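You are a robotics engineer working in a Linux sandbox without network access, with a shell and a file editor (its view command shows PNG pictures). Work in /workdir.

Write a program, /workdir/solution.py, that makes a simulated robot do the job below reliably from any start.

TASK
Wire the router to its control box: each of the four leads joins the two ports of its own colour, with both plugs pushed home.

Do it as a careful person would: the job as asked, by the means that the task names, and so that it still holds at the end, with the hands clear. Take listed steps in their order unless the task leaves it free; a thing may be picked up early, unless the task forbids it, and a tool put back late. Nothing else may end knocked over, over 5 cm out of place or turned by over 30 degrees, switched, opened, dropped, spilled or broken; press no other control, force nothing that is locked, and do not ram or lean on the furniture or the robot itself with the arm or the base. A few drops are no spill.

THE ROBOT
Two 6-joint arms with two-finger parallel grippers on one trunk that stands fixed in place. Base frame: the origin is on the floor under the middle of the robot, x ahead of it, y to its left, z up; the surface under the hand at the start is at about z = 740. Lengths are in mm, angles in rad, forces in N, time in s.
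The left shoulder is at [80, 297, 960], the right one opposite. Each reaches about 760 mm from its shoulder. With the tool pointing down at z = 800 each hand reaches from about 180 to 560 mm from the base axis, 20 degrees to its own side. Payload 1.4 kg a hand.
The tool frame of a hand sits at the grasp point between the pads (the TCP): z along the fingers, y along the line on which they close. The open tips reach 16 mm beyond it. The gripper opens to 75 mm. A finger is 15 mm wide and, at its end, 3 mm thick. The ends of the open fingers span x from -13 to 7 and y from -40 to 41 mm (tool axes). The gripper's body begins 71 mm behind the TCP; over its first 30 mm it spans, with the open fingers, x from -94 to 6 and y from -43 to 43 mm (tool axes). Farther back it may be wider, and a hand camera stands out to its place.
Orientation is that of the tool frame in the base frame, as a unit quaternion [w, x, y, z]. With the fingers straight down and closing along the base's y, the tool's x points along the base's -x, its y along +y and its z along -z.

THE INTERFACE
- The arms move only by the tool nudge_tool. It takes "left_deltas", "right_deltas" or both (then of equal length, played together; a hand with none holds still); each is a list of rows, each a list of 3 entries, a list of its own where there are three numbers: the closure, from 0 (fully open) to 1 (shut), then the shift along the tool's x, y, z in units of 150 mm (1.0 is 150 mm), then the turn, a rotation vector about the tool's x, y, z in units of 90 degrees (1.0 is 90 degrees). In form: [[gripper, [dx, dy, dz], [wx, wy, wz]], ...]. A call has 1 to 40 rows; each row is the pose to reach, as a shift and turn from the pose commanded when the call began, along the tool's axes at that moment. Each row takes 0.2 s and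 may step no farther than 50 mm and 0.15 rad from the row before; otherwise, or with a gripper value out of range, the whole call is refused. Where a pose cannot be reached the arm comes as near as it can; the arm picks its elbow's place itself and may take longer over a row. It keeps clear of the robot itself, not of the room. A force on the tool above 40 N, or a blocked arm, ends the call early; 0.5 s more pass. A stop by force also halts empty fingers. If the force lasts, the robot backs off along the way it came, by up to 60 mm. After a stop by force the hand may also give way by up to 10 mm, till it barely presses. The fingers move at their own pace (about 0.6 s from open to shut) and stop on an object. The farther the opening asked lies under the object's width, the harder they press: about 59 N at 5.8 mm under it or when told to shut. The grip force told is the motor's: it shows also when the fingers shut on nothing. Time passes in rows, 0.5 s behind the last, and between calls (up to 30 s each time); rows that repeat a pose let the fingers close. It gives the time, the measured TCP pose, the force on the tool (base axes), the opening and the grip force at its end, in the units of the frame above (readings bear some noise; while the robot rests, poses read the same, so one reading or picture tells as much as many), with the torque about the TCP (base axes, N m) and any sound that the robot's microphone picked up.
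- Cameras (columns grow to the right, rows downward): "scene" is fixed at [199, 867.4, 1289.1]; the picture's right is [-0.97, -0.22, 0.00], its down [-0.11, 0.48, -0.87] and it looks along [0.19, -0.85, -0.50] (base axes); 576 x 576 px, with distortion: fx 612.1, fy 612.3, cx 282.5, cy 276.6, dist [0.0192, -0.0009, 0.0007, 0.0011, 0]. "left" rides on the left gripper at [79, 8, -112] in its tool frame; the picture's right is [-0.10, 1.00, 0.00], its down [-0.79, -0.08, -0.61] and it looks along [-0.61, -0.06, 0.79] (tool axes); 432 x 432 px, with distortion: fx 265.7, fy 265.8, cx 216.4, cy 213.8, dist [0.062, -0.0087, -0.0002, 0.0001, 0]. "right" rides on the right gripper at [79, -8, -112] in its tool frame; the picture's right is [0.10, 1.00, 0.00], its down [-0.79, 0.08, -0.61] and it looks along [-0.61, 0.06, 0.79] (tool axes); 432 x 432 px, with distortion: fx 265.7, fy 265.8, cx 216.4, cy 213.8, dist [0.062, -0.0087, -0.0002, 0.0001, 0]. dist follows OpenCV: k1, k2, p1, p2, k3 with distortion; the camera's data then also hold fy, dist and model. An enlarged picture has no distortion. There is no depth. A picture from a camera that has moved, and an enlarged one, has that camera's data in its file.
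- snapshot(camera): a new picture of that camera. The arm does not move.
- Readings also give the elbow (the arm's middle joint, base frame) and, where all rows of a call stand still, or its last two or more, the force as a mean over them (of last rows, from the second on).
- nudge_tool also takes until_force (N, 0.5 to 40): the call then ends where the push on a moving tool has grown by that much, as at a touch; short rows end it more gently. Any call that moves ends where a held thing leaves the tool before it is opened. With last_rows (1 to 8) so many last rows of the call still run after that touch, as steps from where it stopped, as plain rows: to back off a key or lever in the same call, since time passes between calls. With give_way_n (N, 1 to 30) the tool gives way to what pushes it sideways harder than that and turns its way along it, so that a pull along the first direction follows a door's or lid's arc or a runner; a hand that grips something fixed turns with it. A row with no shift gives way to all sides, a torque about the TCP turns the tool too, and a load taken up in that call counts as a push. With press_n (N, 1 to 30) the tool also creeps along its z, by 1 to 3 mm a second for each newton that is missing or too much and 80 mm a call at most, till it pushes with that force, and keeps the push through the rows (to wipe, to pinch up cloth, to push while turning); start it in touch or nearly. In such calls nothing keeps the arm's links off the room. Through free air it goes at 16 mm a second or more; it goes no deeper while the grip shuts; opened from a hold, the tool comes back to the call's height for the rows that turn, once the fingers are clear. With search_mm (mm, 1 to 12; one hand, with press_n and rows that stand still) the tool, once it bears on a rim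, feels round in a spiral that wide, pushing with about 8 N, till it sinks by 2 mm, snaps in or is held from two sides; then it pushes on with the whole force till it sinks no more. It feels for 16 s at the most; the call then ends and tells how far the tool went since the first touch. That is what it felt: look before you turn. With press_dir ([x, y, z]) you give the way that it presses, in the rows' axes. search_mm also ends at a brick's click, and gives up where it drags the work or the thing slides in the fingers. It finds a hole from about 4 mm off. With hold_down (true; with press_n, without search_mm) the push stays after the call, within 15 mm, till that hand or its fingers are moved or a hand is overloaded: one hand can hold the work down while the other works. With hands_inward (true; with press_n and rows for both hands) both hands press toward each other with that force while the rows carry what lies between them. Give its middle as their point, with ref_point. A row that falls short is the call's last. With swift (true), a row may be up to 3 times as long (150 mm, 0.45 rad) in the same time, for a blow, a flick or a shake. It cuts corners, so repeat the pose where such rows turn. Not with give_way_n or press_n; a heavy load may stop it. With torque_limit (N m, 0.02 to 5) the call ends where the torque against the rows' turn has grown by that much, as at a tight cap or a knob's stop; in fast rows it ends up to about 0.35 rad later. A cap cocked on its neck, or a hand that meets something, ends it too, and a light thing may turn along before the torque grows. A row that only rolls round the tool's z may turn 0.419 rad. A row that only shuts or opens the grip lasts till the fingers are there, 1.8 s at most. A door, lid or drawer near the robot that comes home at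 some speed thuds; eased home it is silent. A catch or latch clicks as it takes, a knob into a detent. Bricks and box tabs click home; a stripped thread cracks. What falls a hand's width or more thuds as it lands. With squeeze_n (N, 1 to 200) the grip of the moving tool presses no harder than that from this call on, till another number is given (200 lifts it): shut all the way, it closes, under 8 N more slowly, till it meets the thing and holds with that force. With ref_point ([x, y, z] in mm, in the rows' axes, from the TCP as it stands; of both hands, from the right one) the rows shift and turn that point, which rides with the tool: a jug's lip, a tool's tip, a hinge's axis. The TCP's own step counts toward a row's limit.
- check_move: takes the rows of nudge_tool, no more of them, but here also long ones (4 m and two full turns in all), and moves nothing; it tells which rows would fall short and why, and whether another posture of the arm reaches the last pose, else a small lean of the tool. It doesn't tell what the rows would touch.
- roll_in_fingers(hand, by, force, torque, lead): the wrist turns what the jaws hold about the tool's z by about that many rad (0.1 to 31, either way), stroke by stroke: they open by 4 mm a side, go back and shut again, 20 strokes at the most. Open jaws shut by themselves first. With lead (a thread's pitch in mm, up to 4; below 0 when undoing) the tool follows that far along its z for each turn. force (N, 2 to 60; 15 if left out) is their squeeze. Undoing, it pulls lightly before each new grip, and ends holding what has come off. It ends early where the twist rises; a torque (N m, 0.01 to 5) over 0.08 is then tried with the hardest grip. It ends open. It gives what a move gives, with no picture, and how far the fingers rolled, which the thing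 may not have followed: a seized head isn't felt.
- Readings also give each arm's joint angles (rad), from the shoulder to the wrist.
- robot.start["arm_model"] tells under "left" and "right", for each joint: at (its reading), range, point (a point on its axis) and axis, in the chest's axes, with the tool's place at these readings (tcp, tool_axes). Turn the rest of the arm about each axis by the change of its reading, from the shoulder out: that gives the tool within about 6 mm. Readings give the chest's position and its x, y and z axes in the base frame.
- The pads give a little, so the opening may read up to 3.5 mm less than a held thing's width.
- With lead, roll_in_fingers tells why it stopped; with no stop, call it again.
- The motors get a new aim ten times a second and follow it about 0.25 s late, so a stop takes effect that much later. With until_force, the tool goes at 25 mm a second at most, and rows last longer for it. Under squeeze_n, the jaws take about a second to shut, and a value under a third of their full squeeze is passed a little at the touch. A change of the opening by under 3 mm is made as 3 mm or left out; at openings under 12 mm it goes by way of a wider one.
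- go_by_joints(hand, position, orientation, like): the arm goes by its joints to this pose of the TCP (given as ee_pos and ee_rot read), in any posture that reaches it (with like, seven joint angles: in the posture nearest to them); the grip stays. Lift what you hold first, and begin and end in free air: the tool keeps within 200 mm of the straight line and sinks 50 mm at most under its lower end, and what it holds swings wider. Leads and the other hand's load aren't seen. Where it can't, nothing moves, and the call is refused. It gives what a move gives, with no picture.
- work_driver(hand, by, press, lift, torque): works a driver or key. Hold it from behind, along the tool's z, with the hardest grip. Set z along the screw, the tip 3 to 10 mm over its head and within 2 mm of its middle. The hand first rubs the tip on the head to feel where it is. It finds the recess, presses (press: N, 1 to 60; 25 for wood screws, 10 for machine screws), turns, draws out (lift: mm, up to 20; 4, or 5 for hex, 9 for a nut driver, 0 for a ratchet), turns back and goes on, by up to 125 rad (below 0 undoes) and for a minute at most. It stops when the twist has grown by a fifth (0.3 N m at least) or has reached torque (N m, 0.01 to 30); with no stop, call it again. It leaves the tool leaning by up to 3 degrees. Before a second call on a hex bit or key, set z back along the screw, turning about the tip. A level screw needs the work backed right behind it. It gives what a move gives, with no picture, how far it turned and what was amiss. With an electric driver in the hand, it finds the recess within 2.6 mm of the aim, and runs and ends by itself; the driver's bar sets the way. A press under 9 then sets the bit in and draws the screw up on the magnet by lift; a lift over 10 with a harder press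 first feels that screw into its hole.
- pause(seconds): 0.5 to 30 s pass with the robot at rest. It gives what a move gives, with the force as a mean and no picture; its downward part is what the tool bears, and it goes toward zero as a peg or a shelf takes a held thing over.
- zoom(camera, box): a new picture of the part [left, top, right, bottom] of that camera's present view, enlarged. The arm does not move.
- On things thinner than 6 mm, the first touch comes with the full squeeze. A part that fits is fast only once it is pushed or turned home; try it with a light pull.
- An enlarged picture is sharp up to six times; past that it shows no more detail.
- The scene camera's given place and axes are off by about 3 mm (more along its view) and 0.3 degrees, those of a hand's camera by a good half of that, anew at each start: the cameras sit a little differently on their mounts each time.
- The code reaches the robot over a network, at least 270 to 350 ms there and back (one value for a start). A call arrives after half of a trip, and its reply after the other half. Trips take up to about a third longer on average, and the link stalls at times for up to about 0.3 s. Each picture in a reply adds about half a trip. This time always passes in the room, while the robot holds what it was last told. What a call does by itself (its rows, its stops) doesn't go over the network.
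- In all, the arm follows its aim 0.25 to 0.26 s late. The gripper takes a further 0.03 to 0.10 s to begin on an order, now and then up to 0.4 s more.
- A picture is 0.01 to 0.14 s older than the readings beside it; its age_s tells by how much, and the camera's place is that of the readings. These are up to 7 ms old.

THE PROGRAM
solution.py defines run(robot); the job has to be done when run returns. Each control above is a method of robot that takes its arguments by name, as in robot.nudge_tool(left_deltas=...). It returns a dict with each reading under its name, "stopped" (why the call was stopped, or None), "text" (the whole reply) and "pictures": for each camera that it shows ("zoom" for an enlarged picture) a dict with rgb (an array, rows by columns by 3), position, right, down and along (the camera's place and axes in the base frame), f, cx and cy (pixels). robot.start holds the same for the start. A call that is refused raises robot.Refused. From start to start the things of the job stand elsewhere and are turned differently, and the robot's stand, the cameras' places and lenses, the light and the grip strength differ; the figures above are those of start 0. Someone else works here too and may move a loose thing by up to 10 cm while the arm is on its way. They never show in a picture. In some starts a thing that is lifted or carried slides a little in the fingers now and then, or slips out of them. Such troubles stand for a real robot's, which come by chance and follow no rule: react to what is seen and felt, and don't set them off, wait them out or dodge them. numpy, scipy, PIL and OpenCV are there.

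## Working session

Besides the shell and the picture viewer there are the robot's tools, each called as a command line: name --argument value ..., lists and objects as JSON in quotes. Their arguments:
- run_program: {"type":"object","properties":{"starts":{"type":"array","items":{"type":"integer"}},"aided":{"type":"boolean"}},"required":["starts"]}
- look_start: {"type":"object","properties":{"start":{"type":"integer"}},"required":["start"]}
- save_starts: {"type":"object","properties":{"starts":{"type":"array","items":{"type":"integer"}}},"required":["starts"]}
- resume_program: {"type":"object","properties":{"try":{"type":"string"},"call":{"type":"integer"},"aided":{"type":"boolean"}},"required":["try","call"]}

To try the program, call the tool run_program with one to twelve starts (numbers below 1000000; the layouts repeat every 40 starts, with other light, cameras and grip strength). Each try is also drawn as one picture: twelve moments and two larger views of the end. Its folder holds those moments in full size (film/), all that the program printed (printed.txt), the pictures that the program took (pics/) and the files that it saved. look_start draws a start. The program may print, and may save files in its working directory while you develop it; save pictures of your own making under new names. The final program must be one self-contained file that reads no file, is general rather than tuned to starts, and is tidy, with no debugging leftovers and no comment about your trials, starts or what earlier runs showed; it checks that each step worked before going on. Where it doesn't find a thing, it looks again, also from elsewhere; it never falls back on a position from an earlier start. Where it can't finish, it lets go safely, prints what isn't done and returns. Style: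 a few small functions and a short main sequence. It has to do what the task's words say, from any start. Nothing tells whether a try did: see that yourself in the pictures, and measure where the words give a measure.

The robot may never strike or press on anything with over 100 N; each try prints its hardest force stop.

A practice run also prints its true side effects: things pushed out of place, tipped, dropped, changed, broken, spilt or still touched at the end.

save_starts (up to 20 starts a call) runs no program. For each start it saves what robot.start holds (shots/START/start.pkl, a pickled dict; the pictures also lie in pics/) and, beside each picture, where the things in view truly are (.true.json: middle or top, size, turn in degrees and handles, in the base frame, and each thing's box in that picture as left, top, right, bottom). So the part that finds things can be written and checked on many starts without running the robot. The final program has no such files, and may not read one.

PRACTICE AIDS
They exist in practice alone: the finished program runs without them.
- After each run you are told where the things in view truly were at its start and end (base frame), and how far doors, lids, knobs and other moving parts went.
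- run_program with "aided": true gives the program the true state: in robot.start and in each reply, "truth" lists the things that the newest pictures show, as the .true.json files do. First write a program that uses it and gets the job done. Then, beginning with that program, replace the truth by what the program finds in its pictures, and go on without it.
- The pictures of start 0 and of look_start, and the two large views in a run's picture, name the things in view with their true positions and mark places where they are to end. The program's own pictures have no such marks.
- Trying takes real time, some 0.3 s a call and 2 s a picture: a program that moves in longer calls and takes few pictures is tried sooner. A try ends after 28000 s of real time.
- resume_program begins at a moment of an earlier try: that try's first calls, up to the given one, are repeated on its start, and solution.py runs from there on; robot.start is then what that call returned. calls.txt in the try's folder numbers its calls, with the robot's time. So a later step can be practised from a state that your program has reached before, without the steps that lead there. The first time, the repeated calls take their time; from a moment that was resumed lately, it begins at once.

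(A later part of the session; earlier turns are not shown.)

run_program --starts '[0]' --aided true

```text
start 0: the program ran to its end; ended at 19 s after 16 calls; force stops 0; side effects: none; picture: runs/004_start0/film.png
truly, at the start (base frame, mm): yellow lead middle [353.0, 66.0, 744.0]; yellow plug middle [346.0, 326.0, 748.0], turned 3.0 degrees; yellow plug middle [347.0, -193.0, 748.0], turned 178.0 degrees; red lead middle [365.0, 166.0, 744.0]; red plug middle [347.0, 423.0, 748.0], turned 2.0 degrees; red plug middle [372.0, -92.0, 748.0], turned 178.0 degrees; green lead middle [412.0, 136.0, 743.0]; green plug middle [412.0, 398.0, 748.0], turned 0.0 degrees; green plug middle [414.0, -126.0, 748.0], turned -180.0 degrees; blue lead middle [488.0, 168.0, 743.0]; blue plug middle [494.0, 429.0, 748.0], turned -1.0 degrees; blue plug middle [484.0, -93.0, 748.0], turned 179.0 degrees; side slat middle [460.0, -406.0, 763.0], turned 0.0 degrees; side slat middle [460.0, -368.0, 763.0], turned 0.0 degrees; side slat middle [460.0, -330.0, 763.0], turned 0.0 degrees; short divider middle [480.0, -275.0, 789.0], turned 0.0 degrees
truly, at the end (base frame, mm): yellow lead middle [353.0, 66.0, 744.0]; yellow plug middle [346.0, 326.0, 748.0], turned 3.0 degrees; yellow plug middle [347.0, -193.0, 748.0], turned 178.0 degrees; red lead middle [365.0, 166.0, 744.0]; red plug middle [347.0, 423.0, 748.0], turned 2.0 degrees; red plug middle [372.0, -92.0, 748.0], turned 178.0 degrees; green lead middle [412.0, 136.0, 743.0]; green plug middle [412.0, 398.0, 748.0], turned 0.0 degrees; green plug middle [414.0, -126.0, 748.0], turned -180.0 degrees; blue lead middle [488.0, 168.0, 743.0]; blue plug middle [494.0, 429.0, 748.0], turned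 -1.0 degrees; blue plug middle [484.0, -93.0, 748.0], turned 179.0 degrees; short divider middle [480.0, -229.0, 789.0], turned 0.0 degrees; short divider middle [480.0, -275.0, 789.0], turned 0.0 degrees; side slat middle [460.0, -330.0, 763.0], turned 0.0 degrees; side slat middle [460.0, -368.0, 763.0], turned 0.0 degrees
346, 0.0, 2.07, 0.195, 1.576, 0.009]
left_elbow: [170.1, 300.0, 1208.0]
right_ee_pos: [407.1, -193.8, 900.5]
right_ee_rot: [0.266, 0.011, 0.964, -0.002]
right_contact_force: [3.8, 2.7, 0.1]
right_moment: [0.08, -0.11, -0.08]
right_width: 75.0
right_grasp_force: 0.0
right_joint angles: [0.344, 0.103, 0.0, 2.082, 0.447, 1.756, 0.319]
right_elbow: [104.2, -284.1, 1223.1]
right joints allow a turn about the tool's z of: [1.745, -2.443]
chest position: [-0.1, 0.1, 959.8]
chest axes: [[1.0, 0.0, 0.0], [0.0, 1.0, 0.0], [0.0, 0.0, 1.0]]
---go [494. 380. 830.] ['stopped', 'text', 'time', 'left_ee_pos', 'left_ee_rot', 'left_contact_force', 'left_moment', 'left_width', 'left_grasp_force', 'left_joint angles', 'left_elbow', 'right_ee_pos', 'right_ee_rot', 'right_contact_force', 'right_moment', 'right_width', 'right_grasp_force', 'right_joint angles', 'right_elbow', "left joints allow a turn about the tool's z of", 'chest position', 'chest axes', 'truth', 'pictures'] []
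time: 16.4
left_ee_pos: [498.0, 375.0, 833.4]
left_ee_rot: [0.19, -0.671, 0.696, 0.168]
left_contact_force: [-8.7, 0.1, 0.0]
left_moment: [-0.09, -0.08, -0.05]
left_width: 75.0
left_grasp_force: 0.1
left_joint angles: [-0.073, 0.703, 0.0, 1.463, 0.89, 2.079, 1.438]
left_elbow: [249.9, 314.0, 1161.1]
right_ee_pos: [405.2, -193.9, 899.5]
right_ee_rot: [0.264, 0.003, 0.965, 0.0]
right_contact_force: [4.8, 3.2, 0.2]
right_moment: [0.01, -0.05, -0.07]
right_width: 75.0
right_grasp_force: 0.0
right_joint angles: [0.342, 0.099, 0.0, 2.087, 0.447, 1.744, 0.302]
right_elbow: [104.2, -284.1, 1223.1]
left joints allow a turn about the tool's z of: [3.665, -0.524]
chest position: [-0.1, 0.1, 959.8]
chest axes: [[1.0, 0.0, 0.0], [0.0, 1.0, 0.0], [0.0, 0.0, 1.0]]
time: 19.1
left_ee_pos: [493.7, 375.0, 833.1]
left_ee_rot: [0.185, -0.68, 0.688, 0.174]
left_contact_force: [-8.9, -0.9, 0.9]
left_mean force: [-9.3, -0.58, -0.04]
left_moment: [-0.08, -0.04, -0.1]
left_width: 75.0
left_grasp_force: 0.1
left_joint angles: [-0.073, 0.705, 0.0, 1.461, 0.915, 2.08, 1.47]
left_elbow: [251.0, 314.1, 1161.0]
right_ee_pos: [405.0, -194.1, 899.4]
right_ee_rot: [0.263, 0.003, 0.965, 0.0]
right_contact_force: [4.7, 2.2, 0.6]
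right_mean force: [4.4, 2.96, 0.21]
right_moment: [0.02, -0.06, -0.07]
right_width: 75.0
right_grasp_force: 0.0
right_joint angles: [0.34, 0.099, 0.0, 2.087, 0.447, 1.744, 0.302]
right_elbow: [104.2, -284.1, 1223.1]
chest position: [-0.1, 0.1, 959.8]
chest axes: [[1.0, 0.0, 0.0], [0.0, 1.0, 0.0], [0.0, 0.0, 1.0]]
```

```bash
cd /workdir/runs/004_start0; ls . pics film; cat calls.txt | cut -c1-200; grep -v -E "chest|elbow" printed.txt | cut -c1-900| head -90; cat > /workdir/tmp/tile.py <<'E'
import sys,glob,numpy as np,cv2
out=sys.argv[1];c=int(sys.argv[2]);sz=int(sys.argv[3]);fs=sys.argv[4:]
ims=[]
for f in fs:
    im=cv2.imread(f);h,w=im.shape[:2];k=sz/max(h,w);im=cv2.resize(im,(int(w*k),int(h*k)),interpolation=cv2.INTER_AREA if k<1 else cv2.INTER_CUBIC)
    b=np.zeros((sz,sz,3),np.uint8);b[:im.shape[0],:im.shape[1]]=im
    cv2.putText(b,f.split('/')[-1][:-4],(3,14),0,.5,(0,255,255),1);ims.append(b)
while len(ims)%c: ims.append(np.zeros((sz,sz,3),np.uint8))
cv2.imwrite(out,np.vstack([np.hstack(ims[i:i+c]) for i in range(0,len(ims),c)]))
E
python3 /workdir/tmp/tile.py /workdir/tmp/t.png 4 432 $(ls pics/*.png | grep -v 000_)
```

```text
.:
calls.txt
film
film.png
pics
printed.txt
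solution.py

film:
00_0s.png
01_0s.png
02_7s.png
03_7s.png
04_7s.png
05_8s.png
06_8s.png
07_16s.png
08_16s.png
09_16s.png
10_19s.png
11_19s.png

pics:
000_left.json
000_left.png
000_right.json
000_right.png
000_scene.json
000_scene.png
002_left.json
002_left.png
003_zoom.json
003_zoom.png
006_right.json
006_right.png
007_zoom.json
007_zoom.png
008_scene.json
008_scene.png
009_zoom.json
009_zoom.png
010_zoom.json
010_zoom.png
011_zoom.json
011_zoom.png
016_left.json
016_left.png
017_zoom.json
017_zoom.png
1 2.3 s nudge_tool
2 2.6 s snapshot
3 3.0 s zoom
4 7.2 s nudge_tool
5 7.4 s snapshot
6 7.9 s zoom
7 8.3 s snapshot
8 8.7 s zoom
9 9.2 s zoom
10 9.6 s zoom
11 10.1 s check_move
12 12.4 s nudge_tool
13 16.4 s nudge_tool
14 16.7 s snapshot
15 17.1 s zoom
16 19.1 s pause
['Refused', '_answer', '_n', 'start']
time: 2.3
left_ee_pos: [451.1, 299.0, 833.6]
left_ee_rot: [0.242, -0.005, 0.97, 0.002]
left_contact_force: [0.9, -0.8, 2.0]
left_moment: [0.05, 0.08, 0.09]
left_width: 75.0
left_grasp_force: 0.1
left_joint angles: [0.005, 0.344, 0.0, 2.066, 0.244, 1.58, 0.014]
right_ee_pos: [294.7, -407.4, 992.1]
right_ee_rot: [-0.009, 0.004, 1.0, -0.002]
right_contact_force: [0.0, 0.0, -1.0]
right_moment: [-0.01, 0.02, -0.02]
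right_width: 75.0
right_grasp_force: 0.0
right_joint angles: [-0.363, 0.115, 0.0, 1.658, 1.384, 1.581, -0.354]
left joints allow a turn about the tool's z of: [2.094, -2.094]
taken dict_keys(['stopped', 'text', 'taken', 'truth', 'pictures'])
2.90 times; it has an f, cx and cy of its own {'position': array([335.4, 305.8, 893.7]), 'right': array([0.0774, 0.9957, 0.051 ]), 'down': array([ 0.3662, -0.076 ,  0.9274]), 'along': array([ 0.9273, -0.0531, -0.3705]), 'f': 769.7, 'cx': 219.9, 'cy': 326.4, 'age_s': 0.042, 'rgb': (432, 432, 3)}
time: 7.2
left_ee_pos: [461.3, 298.8, 836.5]
left_ee_rot: [0.263, -0.003, 0.965, 0.002]
left_contact_force: [0.8, -1.2, 3.3]
left_moment: [0.0, 0.13, 0.04]
left_width: 75.0
left_grasp_force: 0.0
left_joint angles: [0.003, 0.346, 0.0, 2.068, 0.195, 1.576, 0.009]
right_ee_pos: [452.7, -4.6, 831.2]
right_ee_rot: [0.248, -0.007, 0.969, 0.004]
right_contact_force: [-5.1, -4.7, 0.7]
right_moment: [-0.08, 0.1, 0.05]
right_width: 75.0
right_grasp_force: 0.0
right_joint angles: [0.696, 0.721, 0.0, 1.464, 0.552, 1.874, 0.618]
right joints allow a turn about the tool's z of: [1.396, -2.793]
{'stopped': None, 'text': 'left hand would fall short: row 2 (row 2: the arm is stretched; short by 96.0 mm and 0.0 rad; no clear posture reaches the last pose from here)', 'left hand would fall short': 'row 2 (row 2: the arm is stretched; short by 96.0 mm and 0.0 rad; no clear posture reaches the last pose from here)', 'truth': [{'name': 'yellow lead', 'centre': [353.0, 66.0, 744.0], 'corners': [[347.0, 302.0, 748.0], [347.0, 302.0, 748.0], [347.0, -169.0, 748.0], [347.0, -169.0, 748.0]], 'top_z': 748.0}, {'name': 'yellow plug', 'centre': [346.0, 326.0, 748.0], 'size': [16.0, 16.0, 54.0], 'yaw': 3.0, 'tilt': 90, 'foot_top_z': [740.0, 756.0]}, {'name': 'yellow plug',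 'centre': [347.0, -193.0, 748.0], 'size': [16.0, 16.0, 54.0], 'yaw': 178.0, 'tilt': 90, 'foot_top_z': [740.0, 756.0]}, {'name': 'red lead', 'centre': [365.0, 166.0, 744.0], 'corners': [[348.0, 398.0, 748.0], [348.0, 398.0, 7
time: 12.4
left_ee_pos: [460.9, 299.2, 835.7]
left_ee_rot: [0.262, -0.003, 0.965, 0.002]
left_contact_force: [-0.3, -1.9, 2.9]
left_moment: [0.01, 0.12, 0.1]
left_width: 75.0
left_grasp_force: 0.0
left_joint angles: [0.003, 0.346, 0.0, 2.07, 0.195, 1.576, 0.009]
right_ee_pos: [407.1, -193.8, 900.5]
right_ee_rot: [0.266, 0.011, 0.964, -0.002]
right_contact_force: [3.8, 2.7, 0.1]
right_moment: [0.08, -0.11, -0.08]
right_width: 75.0
right_grasp_force: 0.0
right_joint angles: [0.344, 0.103, 0.0, 2.082, 0.447, 1.756, 0.319]
right joints allow a turn about the tool's z of: [1.745, -2.443]
time: 16.4
left_ee_pos: [498.0, 375.0, 833.4]
left_ee_rot: [0.19, -0.671, 0.696, 0.168]
left_contact_force: [-8.7, 0.1, 0.0]
left_moment: [-0.09, -0.08, -0.05]
left_width: 75.0
left_grasp_force: 0.1
left_joint angles: [-0.073, 0.703, 0.0, 1.463, 0.89, 2.079, 1.438]
right_ee_pos: [405.2, -193.9, 899.5]
right_ee_rot: [0.264, 0.003, 0.965, 0.0]
right_contact_force: [4.8, 3.2, 0.2]
right_moment: [0.01, -0.05, -0.07]
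right_width: 75.0
right_grasp_force: 0.0
right_joint angles: [0.342, 0.099, 0.0, 2.087, 0.447, 1.744, 0.302]
left joints allow a turn about the tool's z of: [3.665, -0.524]
time: 19.1
left_ee_pos: [493.7, 375.0, 833.1]
left_ee_rot: [0.185, -0.68, 0.688, 0.174]
left_contact_force: [-8.9, -0.9, 0.9]
left_mean force: [-9.3, -0.58, -0.04]
left_moment: [-0.08, -0.04, -0.1]
left_width: 75.0
left_grasp_force: 0.1
left_joint angles: [-0.073, 0.705, 0.0, 1.461, 0.915, 2.08, 1.47]
right_ee_pos: [405.0, -194.1, 899.4]
right_ee_rot: [0.263, 0.003, 0.965, 0.0]
right_contact_force: [4.7, 2.2, 0.6]
right_mean force: [4.4, 2.96, 0.21]
right_moment: [0.02, -0.06, -0.07]
right_width: 75.0
right_grasp_force: 0.0
right_joint angles: [0.34, 0.099, 0.0, 2.087, 0.447, 1.744, 0.302]
```

View /workdir/tmp/t.png

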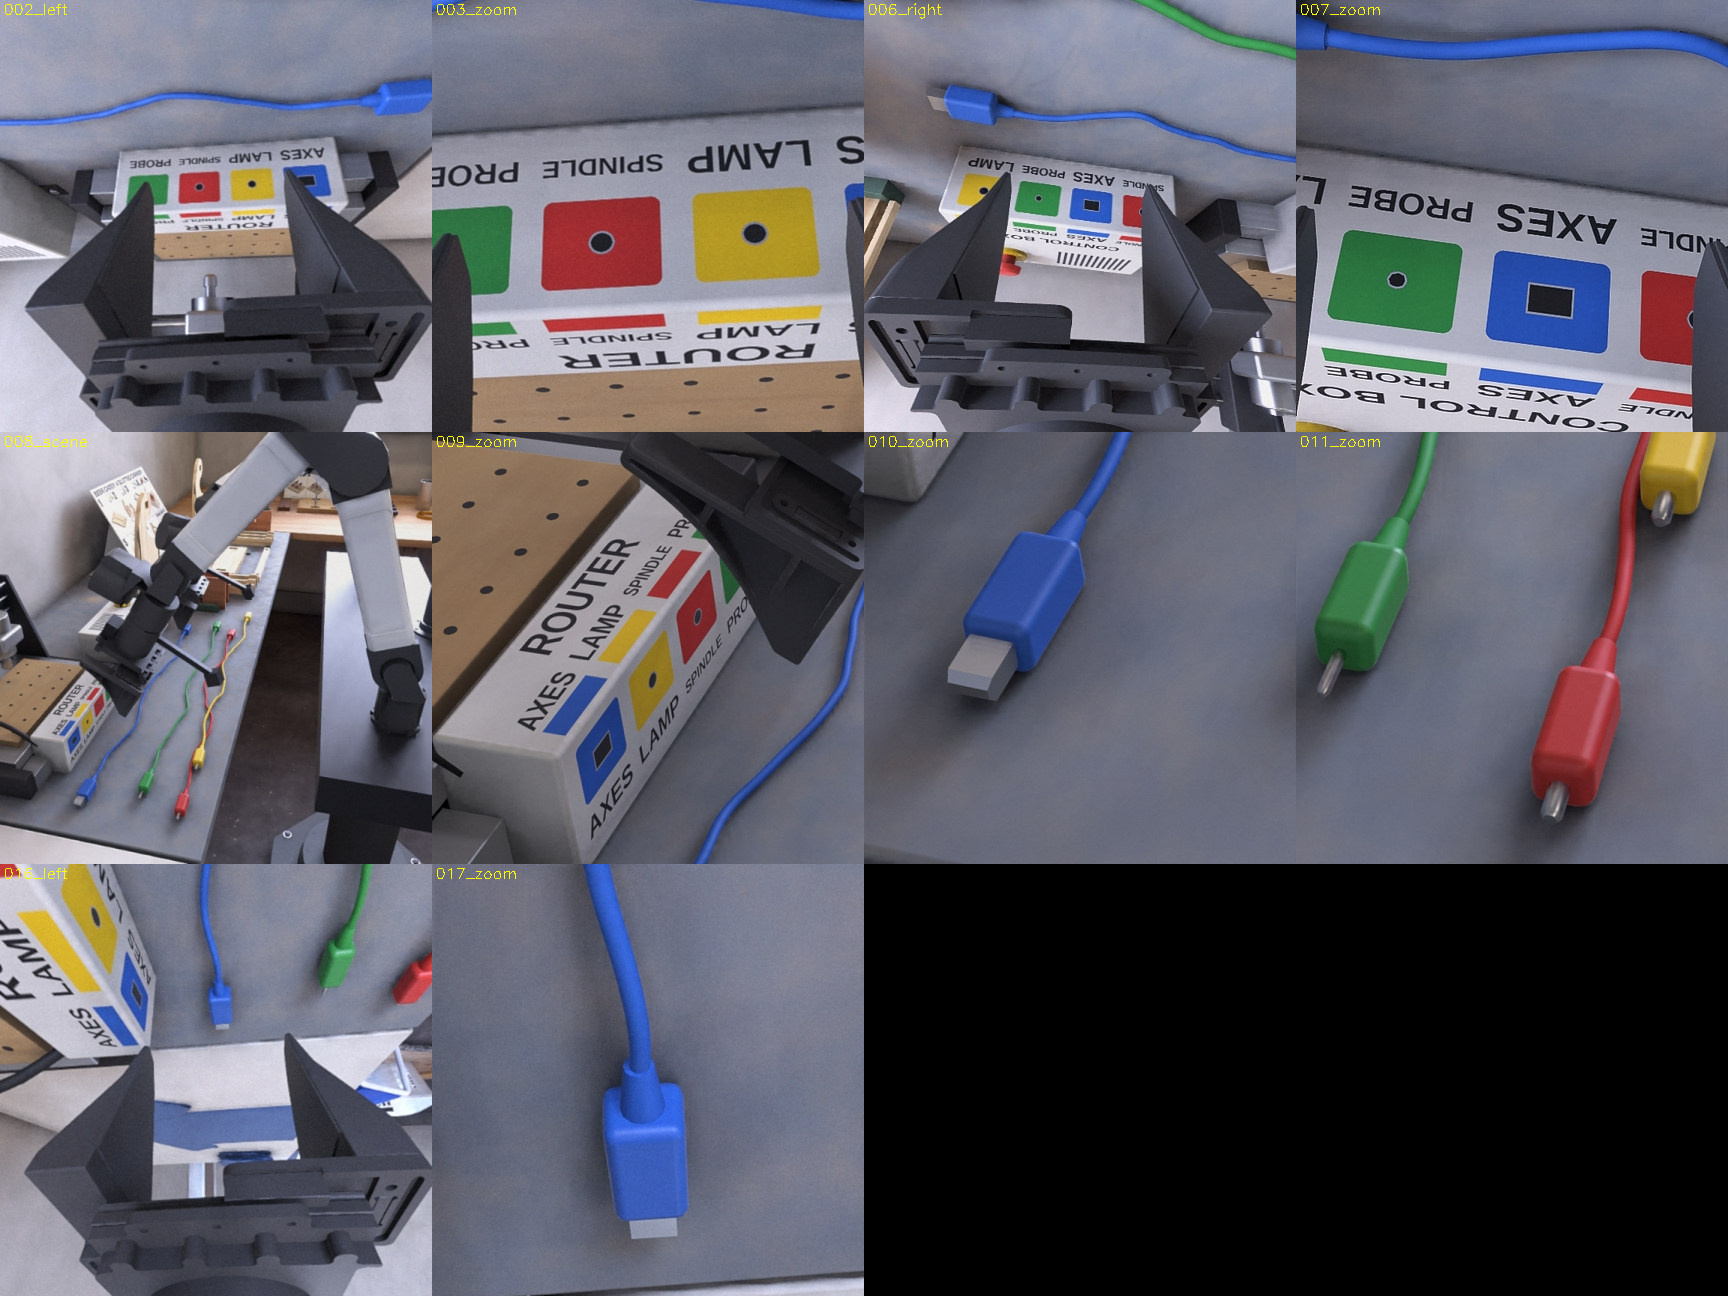

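```bash
cd /workdir; cat > tmp/base.py <<'E'
import numpy as np, time, pickle
from scipy.spatial.transform import Rotation as Rot
np.set_printoptions(precision=2,suppress=True,linewidth=160)
def tool(yaw,tilt):
    return Rot.from_euler('z',yaw,degrees=True).as_matrix()@Rot.from_euler('y',-tilt,degrees=True).as_matrix()@np.diag([-1.,1,-1])
def quat(R):
    q=Rot.from_matrix(R).as_quat(); return [q[3],q[0],q[1],q[2]]
def mat(q): return Rot.from_quat([q[1],q[2],q[3],q[0]]).as_matrix()
LOG=[]
class Arm:
    def __init__(s,robot,side):
        s.r=robot;s.side=side;s.p=np.array(robot.start[side+'_ee_pos']);s.R=mat(robot.start[side+'_ee_rot']);s.g=0;s.last=robot.start
    def show(s,r,tag=''):
        s.last=r;S=s.side
        print('%5.1f'%r['time'],tag,S[0],'cmd',s.p,'err',np.array(r[S+'_ee_pos'])-s.p,np.degrees(Rot.from_matrix(mat(r[S+'_ee_rot'])@s.R.T).as_rotvec()),'F',r[S+'_contact_force'],'w',r[S+'_width'],r[S+'_grasp_force'],'q',r[S+'_joint angles'],r['stopped'] or '')
    def go(s,p,R=None,g=None,hold=0,step=30,**k):
        p=np.array(p,float);R=s.R if R is None else R
        if g is not None: s.g=g
        d=s.R.T@(p-s.p);w=Rot.from_matrix(s.R.T@R).as_rotvec()
        n=int(max(np.linalg.norm(d)/step,np.linalg.norm(w)/.1))+1
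        rows=[[s.g,list(d*i/n/150),list(w*i/n/(np.pi/2))] for i in range(1,n+1)]
        rows+=[rows[-1]]*hold
        r=s.r.nudge_tool(**{s.side+'_deltas':rows},**k)
        s.p,s.R=p,R
        s.show(r,'go')
        return r
    def pause(s,t):
        r=s.r.pause(seconds=t);s.show(r,'pause');return r
    def pic(s,tag,box=None,cam=None):
        cam=cam or s.side
        r=s.r.snapshot(camera=cam) if box is None else s.r.zoom(camera=cam,box=[float(b) for b in box])
        p=list(r['pictures'].values())[0]
        LOG.append(dict(tag=tag,cam=cam,box=box,pic=p,last={k:v for k,v in s.last.items() if k!='pictures'},truth=r.get('truth')))
        return p
    def at(s,tag,X,half,cam='scene'):
        c=s.r.start['pictures'][cam];d=np.array(X,float)-c['position'];z=d@c['along']
        u=c['cx']+c['f']*d@c['right']/z;v=c['cy']+c['f']*d@c['down']/z
        return s.pic(tag,[u-half,v-half,u+half,v+half],cam)
def dump(): pickle.dump(LOG,open('log.pkl','wb'))
E
cat tmp/base.py > solution.py; cat >> solution.py <<'E'
def run(robot):
    L=Arm(robot,'left');R=Arm(robot,'right')
    L.go([460,300,830],tool(0,30))
    for i in range(8): L.pause(.5)
    L.pause(3)
    L.pic('a');L.pic('az',[105,100,345,340])
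    L.go([480,300,860],tool(0,10));L.pause(3)
    L.pic('b');L.pic('bz',[105,40,345,280])
    L.go([480,350,800],tool(0,40));L.pause(3)
    L.pic('c');L.pic('cz',[170,110,250,190]);L.pic('cz',[100,110,300,310])
    L.go([480,250,830],tool(20,25));L.pause(3)
    L.pic('d');L.pic('dz',[105,80,345,320])
    L.go([460,60,860],tool(0,20));L.pause(3)
    L.pic('e');L.pic('ez',[100,50,340,290])
    L.go([480,30,810],tool(0,35));L.pause(3)
    L.pic('f');L.pic('fz',[100,80,340,320])
    L.go([400,300,860],tool(0,0));L.pause(3)
    L.go([400,300,860],tool(0,0),g=.75,hold=5);L.pause(1)
    L.pic('g');L.pic('gz',[150,100,290,240]);L.at('gs',[420,300,890],100)
    L.go([400,300,860],tool(0,0),g=1,hold=5);L.pause(1)
    L.pic('h');L.pic('hz',[150,100,290,240]);L.at('hs',[420,300,890],100)
    L.go([400,300,860],tool(0,0),g=0,hold=5);L.pause(1)
    L.pic('i');L.at('is',[420,300,890],100)
    dump()
E
```

```text
(no output)
```

run_program --starts '[0]' --aided true

```text
start 0: the program ran to its end; ended at 72 s after 49 calls; force stops 0; side effects: none; picture: runs/005_start0/film.png
truly, at the start (base frame, mm): yellow lead middle [353.0, 66.0, 744.0]; yellow plug middle [346.0, 326.0, 748.0], turned 3.0 degrees; yellow plug middle [347.0, -193.0, 748.0], turned 178.0 degrees; red lead middle [365.0, 166.0, 744.0]; red plug middle [347.0, 423.0, 748.0], turned 2.0 degrees; red plug middle [372.0, -92.0, 748.0], turned 178.0 degrees; green lead middle [412.0, 136.0, 743.0]; green plug middle [412.0, 398.0, 748.0], turned 0.0 degrees; green plug middle [414.0, -126.0, 748.0], turned -180.0 degrees; blue lead middle [488.0, 168.0, 743.0]; blue plug middle [494.0, 429.0, 748.0], turned -1.0 degrees; blue plug middle [484.0, -93.0, 748.0], turned 179.0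 degrees; side slat middle [460.0, -406.0, 763.0], turned 0.0 degrees; side slat middle [460.0, -368.0, 763.0], turned 0.0 degrees; side slat middle [460.0, -330.0, 763.0], turned 0.0 degrees; short divider middle [480.0, -275.0, 789.0], turned 0.0 degrees
truly, at the end (base frame, mm): yellow lead middle [353.0, 66.0, 744.0]; yellow plug middle [346.0, 326.0, 748.0], turned 3.0 degrees; yellow plug middle [347.0, -193.0, 748.0], turned 178.0 degrees; red lead middle [365.0, 166.0, 744.0]; red plug middle [347.0, 423.0, 748.0], turned 2.0 degrees; red plug middle [372.0, -92.0, 748.0], turned 178.0 degrees; green lead middle [412.0, 136.0, 743.0]; green plug middle [412.0, 398.0, 748.0], turned 0.0 degrees; green plug middle [414.0, -126.0, 748.0], turned -180.0 degrees; blue lead middle [488.0, 168.0, 743.0]; blue plug middle [494.0, 429.0, 748.0], turned -1.0 degrees; blue plug middle [484.0, -93.0, 748.0], turned 179.0 degrees; side slat middle [460.0, -406.0, 763.0], turned 0.0 degrees; side slat middle [460.0, -368.0, 763.0], turned 0.0 degrees; side slat middle [460.0, -330.0, 763.0], turned 0.0 degrees; short divider middle [480.0, -275.0, 789.0], turned 0.0 degrees
.574, 0.007] 
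 25.4 go l cmd [480. 350. 800.] err [-15.2  -1.3 -13.9] [-0.46  5.2   0.93] F [4.0, 0.1, -2.5] w 75.0 0.1 q [-0.141, 0.466, 0.0, 2.183, -0.11, 1.494, -0.099] 
 29.2 pause l cmd [480. 350. 800.] err [-3.3 -0.5 -8.5] [-0.23  1.72  0.28] F [7.0, -0.4, -2.2] w 75.0 0.1 q [-0.141, 0.464, 0.0, 2.189, -0.176, 1.484, -0.105] 
 32.3 go l cmd [480. 250. 830.] err [10.2  1.1  6.9] [-0.8  -3.51 -2.5 ] F [-5.7, 1.7, 1.5] w 75.0 0.0 q [0.141, 0.482, 0.0, 1.841, 0.36, 1.751, 0.414] 
 36.1 pause l cmd [480. 250. 830.] err [-0.4  2.7  2.1] [-0.53 -0.88 -0.46] F [-7.4, 1.7, 0.2] w 75.0 0.0 q [0.143, 0.487, 0.0, 1.84, 0.408, 1.761, 0.447] 
 39.2 go l cmd [460.  60. 860.] err [ 5.5 -0.7  8.2] [-0.79 -2.15 -0.14] F [-6.9, 5.1, -1.2] w 75.0 0.1 q [0.555, 0.66, 0.0, 1.391, 0.75, 1.758, 0.524] 
 43.0 pause l cmd [460.  60. 860.] err [-0.2  0.6  5.9] [-0.09 -0.85 -0.13] F [-6.9, 5.2, -1.0] w 75.0 0.0 q [0.559, 0.665, 0.0, 1.388, 0.777, 1.758, 0.527] 
 45.2 go l cmd [480.  30. 810.] err [-6.6  3.1  8. ] [ 0.06  2.84 -0.94] F [0.6, -0.4, 2.9] w 75.0 0.1 q [0.634, 0.702, 0.0, 1.578, 0.387, 1.887, 0.543] 
 49.0 pause l cmd [480.  30. 810.] err [ 3.8 -0.8 11.2] [-0.84 -0.17 -0.39] F [2.2, -0.8, 2.6] w 75.0 0.1 q [0.635, 0.702, 0.0, 1.581, 0.333, 1.908, 0.543] 
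 52.7 go l cmd [400. 300. 860.] err [ 0.5 -2.8 -4.8] [ 0.69 -1.03  1.26] F [-4.8, -0.2, -1.5] w 75.0 0.1 q [0.01, 0.501, 0.0, 1.698, 0.925, 1.583, 0.031] 
 56.5 pause l cmd [400. 300. 860.] err [-4.3 -1.3 -2.6] [0.34 0.34 0.46] F [-5.3, -0.8, -0.5] w 75.0 0.1 q [0.005, 0.501, 0.0, 1.691, 0.955, 1.578, 0.016] 
 58.8 go l cmd [400. 300. 860.] err [-4.  -1.3 -2.4] [0.34 0.23 0.34] F [-5.1, 1.2, -1.5] w 18.4 0.1 q [0.005, 0.501, 0.0, 1.691, 0.953, 1.578, 0.014] 
 60.6 pause l cmd [400. 300. 860.] err [-3.8 -1.3 -2.4] [0.34 0.23 0.34] F [-3.8, -0.1, -1.0] w 18.4 0.0 q [0.005, 0.501, 0.0, 1.689, 0.953, 1.578, 0.014] 
 64.1 go l cmd [400. 300. 860.] err [-3.5 -1.4 -2.1] [0.34 0.11 0.46] F [-4.1, -0.6, -1.4] w 0.0 40.5 q [0.005, 0.501, 0.0, 1.689, 0.953, 1.578, 0.012] 
 65.9 pause l cmd [400. 300. 860.] err [-3.4 -1.4 -2. ] [0.34 0.11 0.46] F [-3.7, -0.9, -0.8] w 0.0 41.0 q [0.005, 0.501, 0.0, 1.689, 0.953, 1.578, 0.012] 
 69.6 go l cmd [400. 300. 860.] err [-2.8 -1.4 -2. ] [0.46 0.   0.34] F [-1.8, -0.3, -1.1] w 75.0 0.1 q [0.005, 0.501, 0.0, 1.688, 0.953, 1.578, 0.01] 
 71.4 pause l cmd [400. 300. 860.] err [-2.8 -1.4 -2. ] [0.46 0.   0.34] F [-1.6, -0.1, -0.2] w 75.0 0.0 q [0.005, 0.501, 0.0, 1.688, 0.953, 1.578, 0.01]
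```

```bash
cd /workdir/runs/005*; ls; python3 /workdir/tmp/tile.py /workdir/tmp/t.png 5 380 $(ls pics/*.png | grep -v 000_ | head -20)
```

```text
calls.txt
film
film.png
log.pkl
pics
printed.txt
solution.py
```

View /workdir/tmp/t.png

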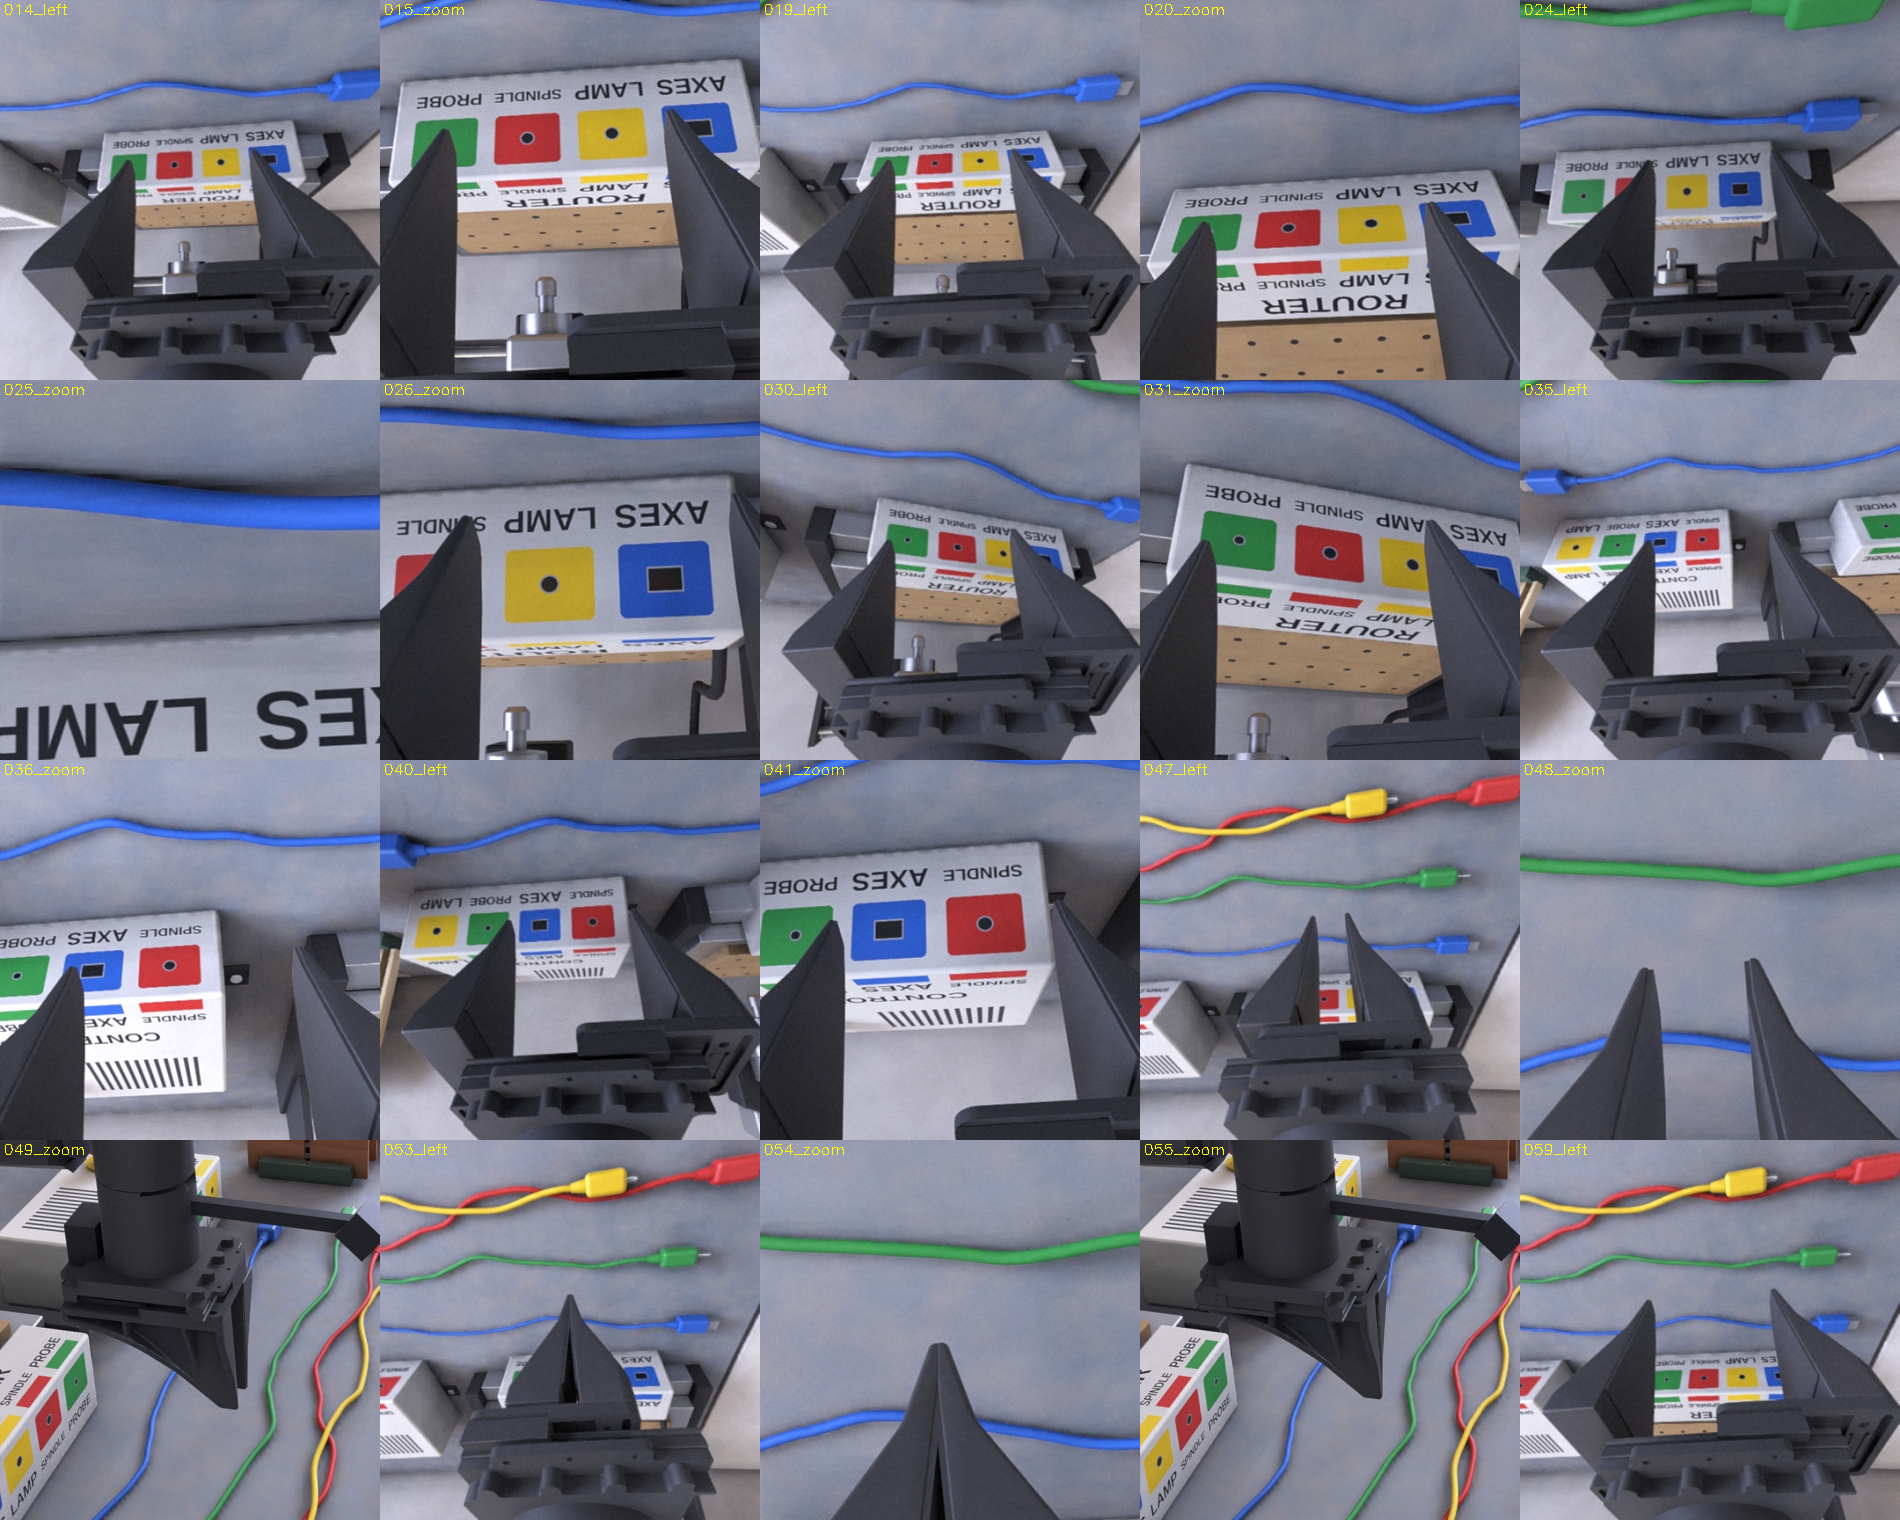

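```bash
cd /workdir; grep -E "^ *[0-9]+\.[0-9] " runs/005_start0/printed.txt | head -14; python3 - <<'E'
import json,collections
c=collections.Counter()
for i in range(40):
    t=json.load(open(f'/workdir/shots/{i}/pics/000_scene.true.json'))['things']
    for x in t:
        if 'plug' in x['name']: c[(x['name'],tuple(x['size']),x['tilt'])]+=1
    print(i,[(x['centre'][:2],x['yaw']) for x in t if x['name']=='short divider'][:2],end='; ')
print(c)
E
cat > tmp/v0.py <<'E'
import numpy as np, cv2
from scipy.spatial.transform import Rotation as Rot
from scipy.optimize import least_squares
from scipy import ndimage as ndi
np.set_printoptions(precision=2,suppress=True,linewidth=160)
HUE=dict(red=0,yellow=48,green=132,blue=220)
def masks(rgb):
    hsv=cv2.cvtColor(cv2.GaussianBlur(rgb,(0,0),.7).astype(np.float32)/255,cv2.COLOR_RGB2HSV)
    out={}
    for k,h in HUE.items():
        d=abs((hsv[...,0]-h+180)%360-180)
        out[k]=(d<dict(red=14,yellow=10,green=30,blue=18)[k])&(hsv[...,1]>dict(red=.5,yellow=.55,green=.4,blue=.55)[k])&(hsv[...,2]>.15)
    return out
def proj(p,X):
    X=np.asarray(X);x=X[...,0]/X[...,2];y=X[...,1]/X[...,2]
    k1,k2,p1,p2,k3=p.get('dist',np.zeros(5));r=x*x+y*y;s=1+k1*r+k2*r*r
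    return np.stack([p['cx']+p['f']*(x*s+2*p1*x*y+p2*(r+2*x*x)),p['cy']+p.get('fy',p['f'])*(y*s+p1*(r+2*y*y)+2*p2*x*y)],-1)
def axes(p): return np.array([p['right'],p['down'],p['along']])
def edges(rgb,uv,n,w):
    t=np.linspace(-w,w,41)
    P=uv[:,None]+t[None,:,None]*n[:,None]
    v=np.stack([ndi.map_coordinates(rgb[...,c].astype(float),[P[...,1],P[...,0]],order=1,cval=np.nan) for c in range(3)],-1)
    a=v[:,:6].mean(1);b=v[:,-6:].mean(1);d=a-b
    s=((v-b[:,None])*d[:,None]).sum(-1)/(d*d).sum(-1)[:,None]
    off=(np.clip(s,0,1).mean(1)-.5)*2*w*41/40
    return off,a,b
E
cat > tmp/g1.py <<'E'
import pickle,sys
sys.path.insert(0,'/workdir/tmp')
from v0 import *
L=pickle.load(open('/workdir/runs/005_start0/log.pkl','rb'))
for l in L:
    if l['tag'] in('az','fz'):
        rgb=l['pic']['rgb'];m=masks(rgb)
        hsv=cv2.cvtColor(rgb.astype(np.float32)/255,cv2.COLOR_RGB2HSV)
        for k in m:
            n,lab,st,c=cv2.connectedComponentsWithStats(m[k].astype(np.uint8))
            for i in range(1,n):
                if st[i,4]>200: print(l['tag'],k,st[i],c[i],np.median(hsv[lab==i],0),np.median(rgb[lab==i],0))
        print({k:v for k,v in l['pic'].items() if k!='rgb'},l['box'])
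E
python3 tmp/g1.py; python3 tmp/tile.py tmp/t.png 2 864 runs/005_start0/pics/026_zoom.png runs/004_start0/pics/010_zoom.png
```

```text
  2.3 go l cmd [460. 300. 830.] err [-8.9 -1.   3.6] [0.07 1.98 0.61] F [0.9, -0.8, 2.0] w 75.0 0.1 q [0.005, 0.344, 0.0, 2.066, 0.244, 1.58, 0.014] 
  3.6 pause l cmd [460. 300. 830.] err [ 1.4 -1.3  6.8] [ 0.13 -0.6   0.39] F [0.4, -1.2, 3.9] w 75.0 0.0 q [0.005, 0.346, 0.0, 2.066, 0.197, 1.576, 0.009] 
  4.8 pause l cmd [460. 300. 830.] err [ 1.3 -1.3  6.6] [ 0.13 -0.49  0.39] F [1.3, -0.9, 3.7] w 75.0 0.1 q [0.005, 0.346, 0.0, 2.066, 0.197, 1.576, 0.009] 
  6.2 pause l cmd [460. 300. 830.] err [ 1.2 -1.2  6.4] [ 0.13 -0.49  0.39] F [0.7, -1.5, 2.7] w 75.0 0.0 q [0.005, 0.346, 0.0, 2.068, 0.195, 1.576, 0.009] 
  7.4 pause l cmd [460. 300. 830.] err [ 1.  -1.1  6.3] [ 0.13 -0.49  0.39] F [0.5, -1.2, 3.1] w 75.0 0.1 q [0.003, 0.346, 0.0, 2.068, 0.195, 1.576, 0.009] 
  8.7 pause l cmd [460. 300. 830.] err [ 1.2 -1.   5.9] [ 0.13 -0.49  0.39] F [-0.2, -1.1, 3.3] w 75.0 0.0 q [0.003, 0.346, 0.0, 2.068, 0.195, 1.576, 0.009] 
 10.0 pause l cmd [460. 300. 830.] err [ 1.1 -0.9  5.7] [ 0.13 -0.38  0.39] F [0.7, -1.2, 2.9] w 75.0 0.1 q [0.003, 0.346, 0.0, 2.068, 0.195, 1.576, 0.009] 
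 11.3 pause l cmd [460. 300. 830.] err [ 1.  -0.9  5.6] [ 0.13 -0.38  0.39] F [0.5, -0.7, 1.8] w 75.0 0.1 q [0.003, 0.346, 0.0, 2.068, 0.195, 1.576, 0.009] 
 12.6 pause l cmd [460. 300. 830.] err [ 0.9 -0.8  5.4] [ 0.13 -0.38  0.39] F [0.8, -0.1, 2.5] w 75.0 0.0 q [0.003, 0.346, 0.0, 2.07, 0.195, 1.576, 0.009] 
 16.4 pause l cmd [460. 300. 830.] err [ 0.5 -0.5  5.3] [ 0.13 -0.27  0.39] F [0.4, -0.3, 2.7] w 75.0 0.0 q [0.003, 0.346, 0.0, 2.07, 0.195, 1.576, 0.007] 
 18.8 go l cmd [480. 300. 860.] err [10.6 -0.7  5. ] [ 0.08 -4.25  0.35] F [-7.1, -0.6, -0.8] w 75.0 0.0 q [0.002, 0.611, 0.0, 1.471, 0.812, 1.574, 0.007] 
 22.6 pause l cmd [480. 300. 860.] err [-1.2 -0.7  4.4] [ 0.09 -0.67  0.24] F [-8.8, -0.2, -1.1] w 75.0 0.1 q [0.002, 0.621, 0.0, 1.454, 0.88, 1.574, 0.007] 
 25.4 go l cmd [480. 350. 800.] err [-15.2  -1.3 -13.9] [-0.46  5.2   0.93] F [4.0, 0.1, -2.5] w 75.0 0.1 q [-0.141, 0.466, 0.0, 2.183, -0.11, 1.494, -0.099] 
 29.2 pause l cmd [480. 350. 800.] err [-3.3 -0.5 -8.5] [-0.23  1.72  0.28] F [7.0, -0.4, -2.2] w 75.0 0.1 q [-0.141, 0.464, 0.0, 2.189, -0.176, 1.484, -0.105] 
0 [([480.0, -275.0], 0.0)]; 1 [([430.0, -229.0], 0.0), ([430.0, -275.0], 0.0)]; 2 [([430.0, -279.0], 0.0), ([430.0, -325.0], 0.0)]; 3 []; 4 [([480.0, -379.0], 0.0), ([480.0, -425.0], 0.0)]; 5 [([430.0, -279.0], 0.0), ([430.0, -325.0], 0.0)]; 6 [([430.0, -279.0], 0.0), ([430.0, -325.0], 0.0)]; 7 [([430.0, -225.0], 0.0)]; 8 [([430.0, -329.0], 0.0), ([430.0, -375.0], 0.0)]; 9 [([480.0, -329.0], 0.0), ([480.0, -375.0], 0.0)]; 10 [([480.0, -279.0], 0.0), ([480.0, -325.0], 0.0)]; 11 [([430.0, -275.0], 0.0)]; 12 [([430.0, -325.0], 0.0)]; 13 [([430.0, -279.0], 0.0), ([430.0, -325.0], 0.0)]; 14 [([480.0, -275.0], 0.0)]; 15 [([480.0, -329.0], 0.0), ([480.0, -375.0], 0.0)]; 16 [([430.0, -279.0], 0.0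), ([430.0, -325.0], 0.0)]; 17 [([480.0, -179.0], 0.0), ([480.0, -225.0], 0.0)]; 18 [([430.0, -179.0], 0.0), ([430.0, -225.0], 0.0)]; 19 [([430.0, -279.0], 0.0), ([430.0, -325.0], 0.0)]; 20 [([430.0, -229.0], 0.0), ([430.0, -275.0], 0.0)]; 21 [([430.0, -279.0], 0.0), ([430.0, -325.0], 0.0)]; 22 [([480.0, -229.0], 0.0), ([480.0, -275.0], 0.0)]; 23 [([430.0, -329.0], 0.0), ([430.0, -375.0], 0.0)]; 24 [([430.0, -325.0], 0.0)]; 25 [([430.0, -279.0], 0.0), ([430.0, -325.0], 0.0)]; 26 [([430.0, -279.0], 0.0), ([430.0, -325.0], 0.0)]; 27 [([430.0, -379.0], 0.0), ([430.0, -425.0], 0.0)]; 28 [([480.0, -379.0], 0.0), ([480.0, -425.0], 0.0)]; 29 [([430.0, -279.0], 0.0), ([430.0, -325.0], 0.0)]; 30 [([480.0, -179.0], 0.0), ([480.0, -225.0], 0.0)]; 31 [([430.0, -379.0], 0.0), ([430.0, -425.0], 0.0)]; 32 [([430.0, -329.0], 0.0), ([430.0, -375.0], 0.0)]; 33 [([430.0, -179.0], 0.0), ([430.0, -225.0], 0.0)]; 34 [([480.0, -279.0], 0.0), ([480.0, -325.0], 0.0)]; 35 [([430.0, -325.0], 0.0)]; 36 [([430.0, -279.0], 0.0), ([430.0, -325.0], 0.0)]; 37 [([430.0, -329.0], 0.0), ([430.0, -375.0], 0.0)]; 38 [([430.0, -229.0], 0.0), ([430.0, -275.0], 0.0)]; 39 [([480.0, -179.0], 0.0), ([480.0, -225.0], 0.0)]; Counter({('blue plug', (18.0, 16.0, 57.0), 90): 80, ('green plug', (16.0, 16.0, 58.0), 90): 79, ('yellow plug', (16.0, 16.0, 54.0), 90): 77, ('red plug', (16.0, 16.0, 54.0), 90): 77, ('red plug', (16.0, 16.0, 54.0), 89): 3, ('yellow plug', (16.0, 16.0, 54.0), 88): 2, ('yellow plug', (16.0, 16.0, 54.0), 94): 1, ('green plug', (16.0, 16.0, 58.0), 91): 1})
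az red [ 131  129   74   57 3658] [167.21 157.67] [357.64   0.71   0.69] [175.  52.  56.]
az red [133 203  73   9 435] [169.54 207.16] [358.49   0.68   0.78] [200.  64.  67.]
az yellow [ 225  123   78   58 3781] [263.19 152.18] [48.68  0.79  0.78] [200. 170.  43.]
az yellow [229 198  75  10 457] [265.74 202.31] [48.32  0.76  0.94] [239. 204.  58.]
az green [  37  135   74   54 2367] [ 77.89 157.32] [137.25   0.59   0.52] [ 55. 133.  77.]
az blue [  0   0 100  31 967] [41.85 12.32] [222.65   0.69   0.94] [ 71. 119. 239.]
az blue [ 190    0  242   19 2342] [326.75   8.08] [222.71   0.73   0.82] [ 57. 100. 210.]
az blue [ 321  117   84   57 2137] [375.79 140.85] [222.86   0.77   0.72] [ 43.  83. 183.]
{'position': array([334.6, 306.3, 892.5]), 'right': array([0.08, 1.  , 0.05]), 'down': array([ 0.37, -0.08,  0.93]), 'along': array([ 0.93, -0.05, -0.37]), 'f': 484.2, 'cx': 200.7, 'cy': 204.9, 'age_s': 0.035} [105, 100, 345, 340]
fz red [ 212  152   90   69 5249] [255.69 186.73] [357.48   0.71   0.63] [161.  46.  51.]
fz red [217 240  85  10 455] [259.14 244.33] [357.76   0.67   0.73] [187.  62.  66.]
fz green [   0  166   82   68 3868] [ 34.07 196.86] [138.75   0.61   0.51] [ 52. 131.  76.]
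fz blue [   0    0  122   41 1559] [52.39 17.29] [222.56   0.72   0.88] [ 61. 108. 225.]
fz blue [250   0 182  12 968] [362.79   2.84] [222.59   0.75   0.81] [ 53.  97. 207.]
fz blue [ 104  159   85   69 4466] [146.17 193.65] [222.97   0.77   0.77] [ 46.  89. 196.]
fz blue [108 246  83   9 431] [149.83 250.1 ] [223.14   0.7    0.84] [ 64. 106. 215.]
{'position': array([353.4,  38.2, 867.8]), 'right': array([0.08, 1.  , 0.04]), 'down': array([ 0.29, -0.07,  0.95]), 'along': array([ 0.95, -0.07, -0.29]), 'f': 484.2, 'cx': 209.5, 'cy': 240.1, 'age_s': 0.029} [100, 80, 340, 320]
```

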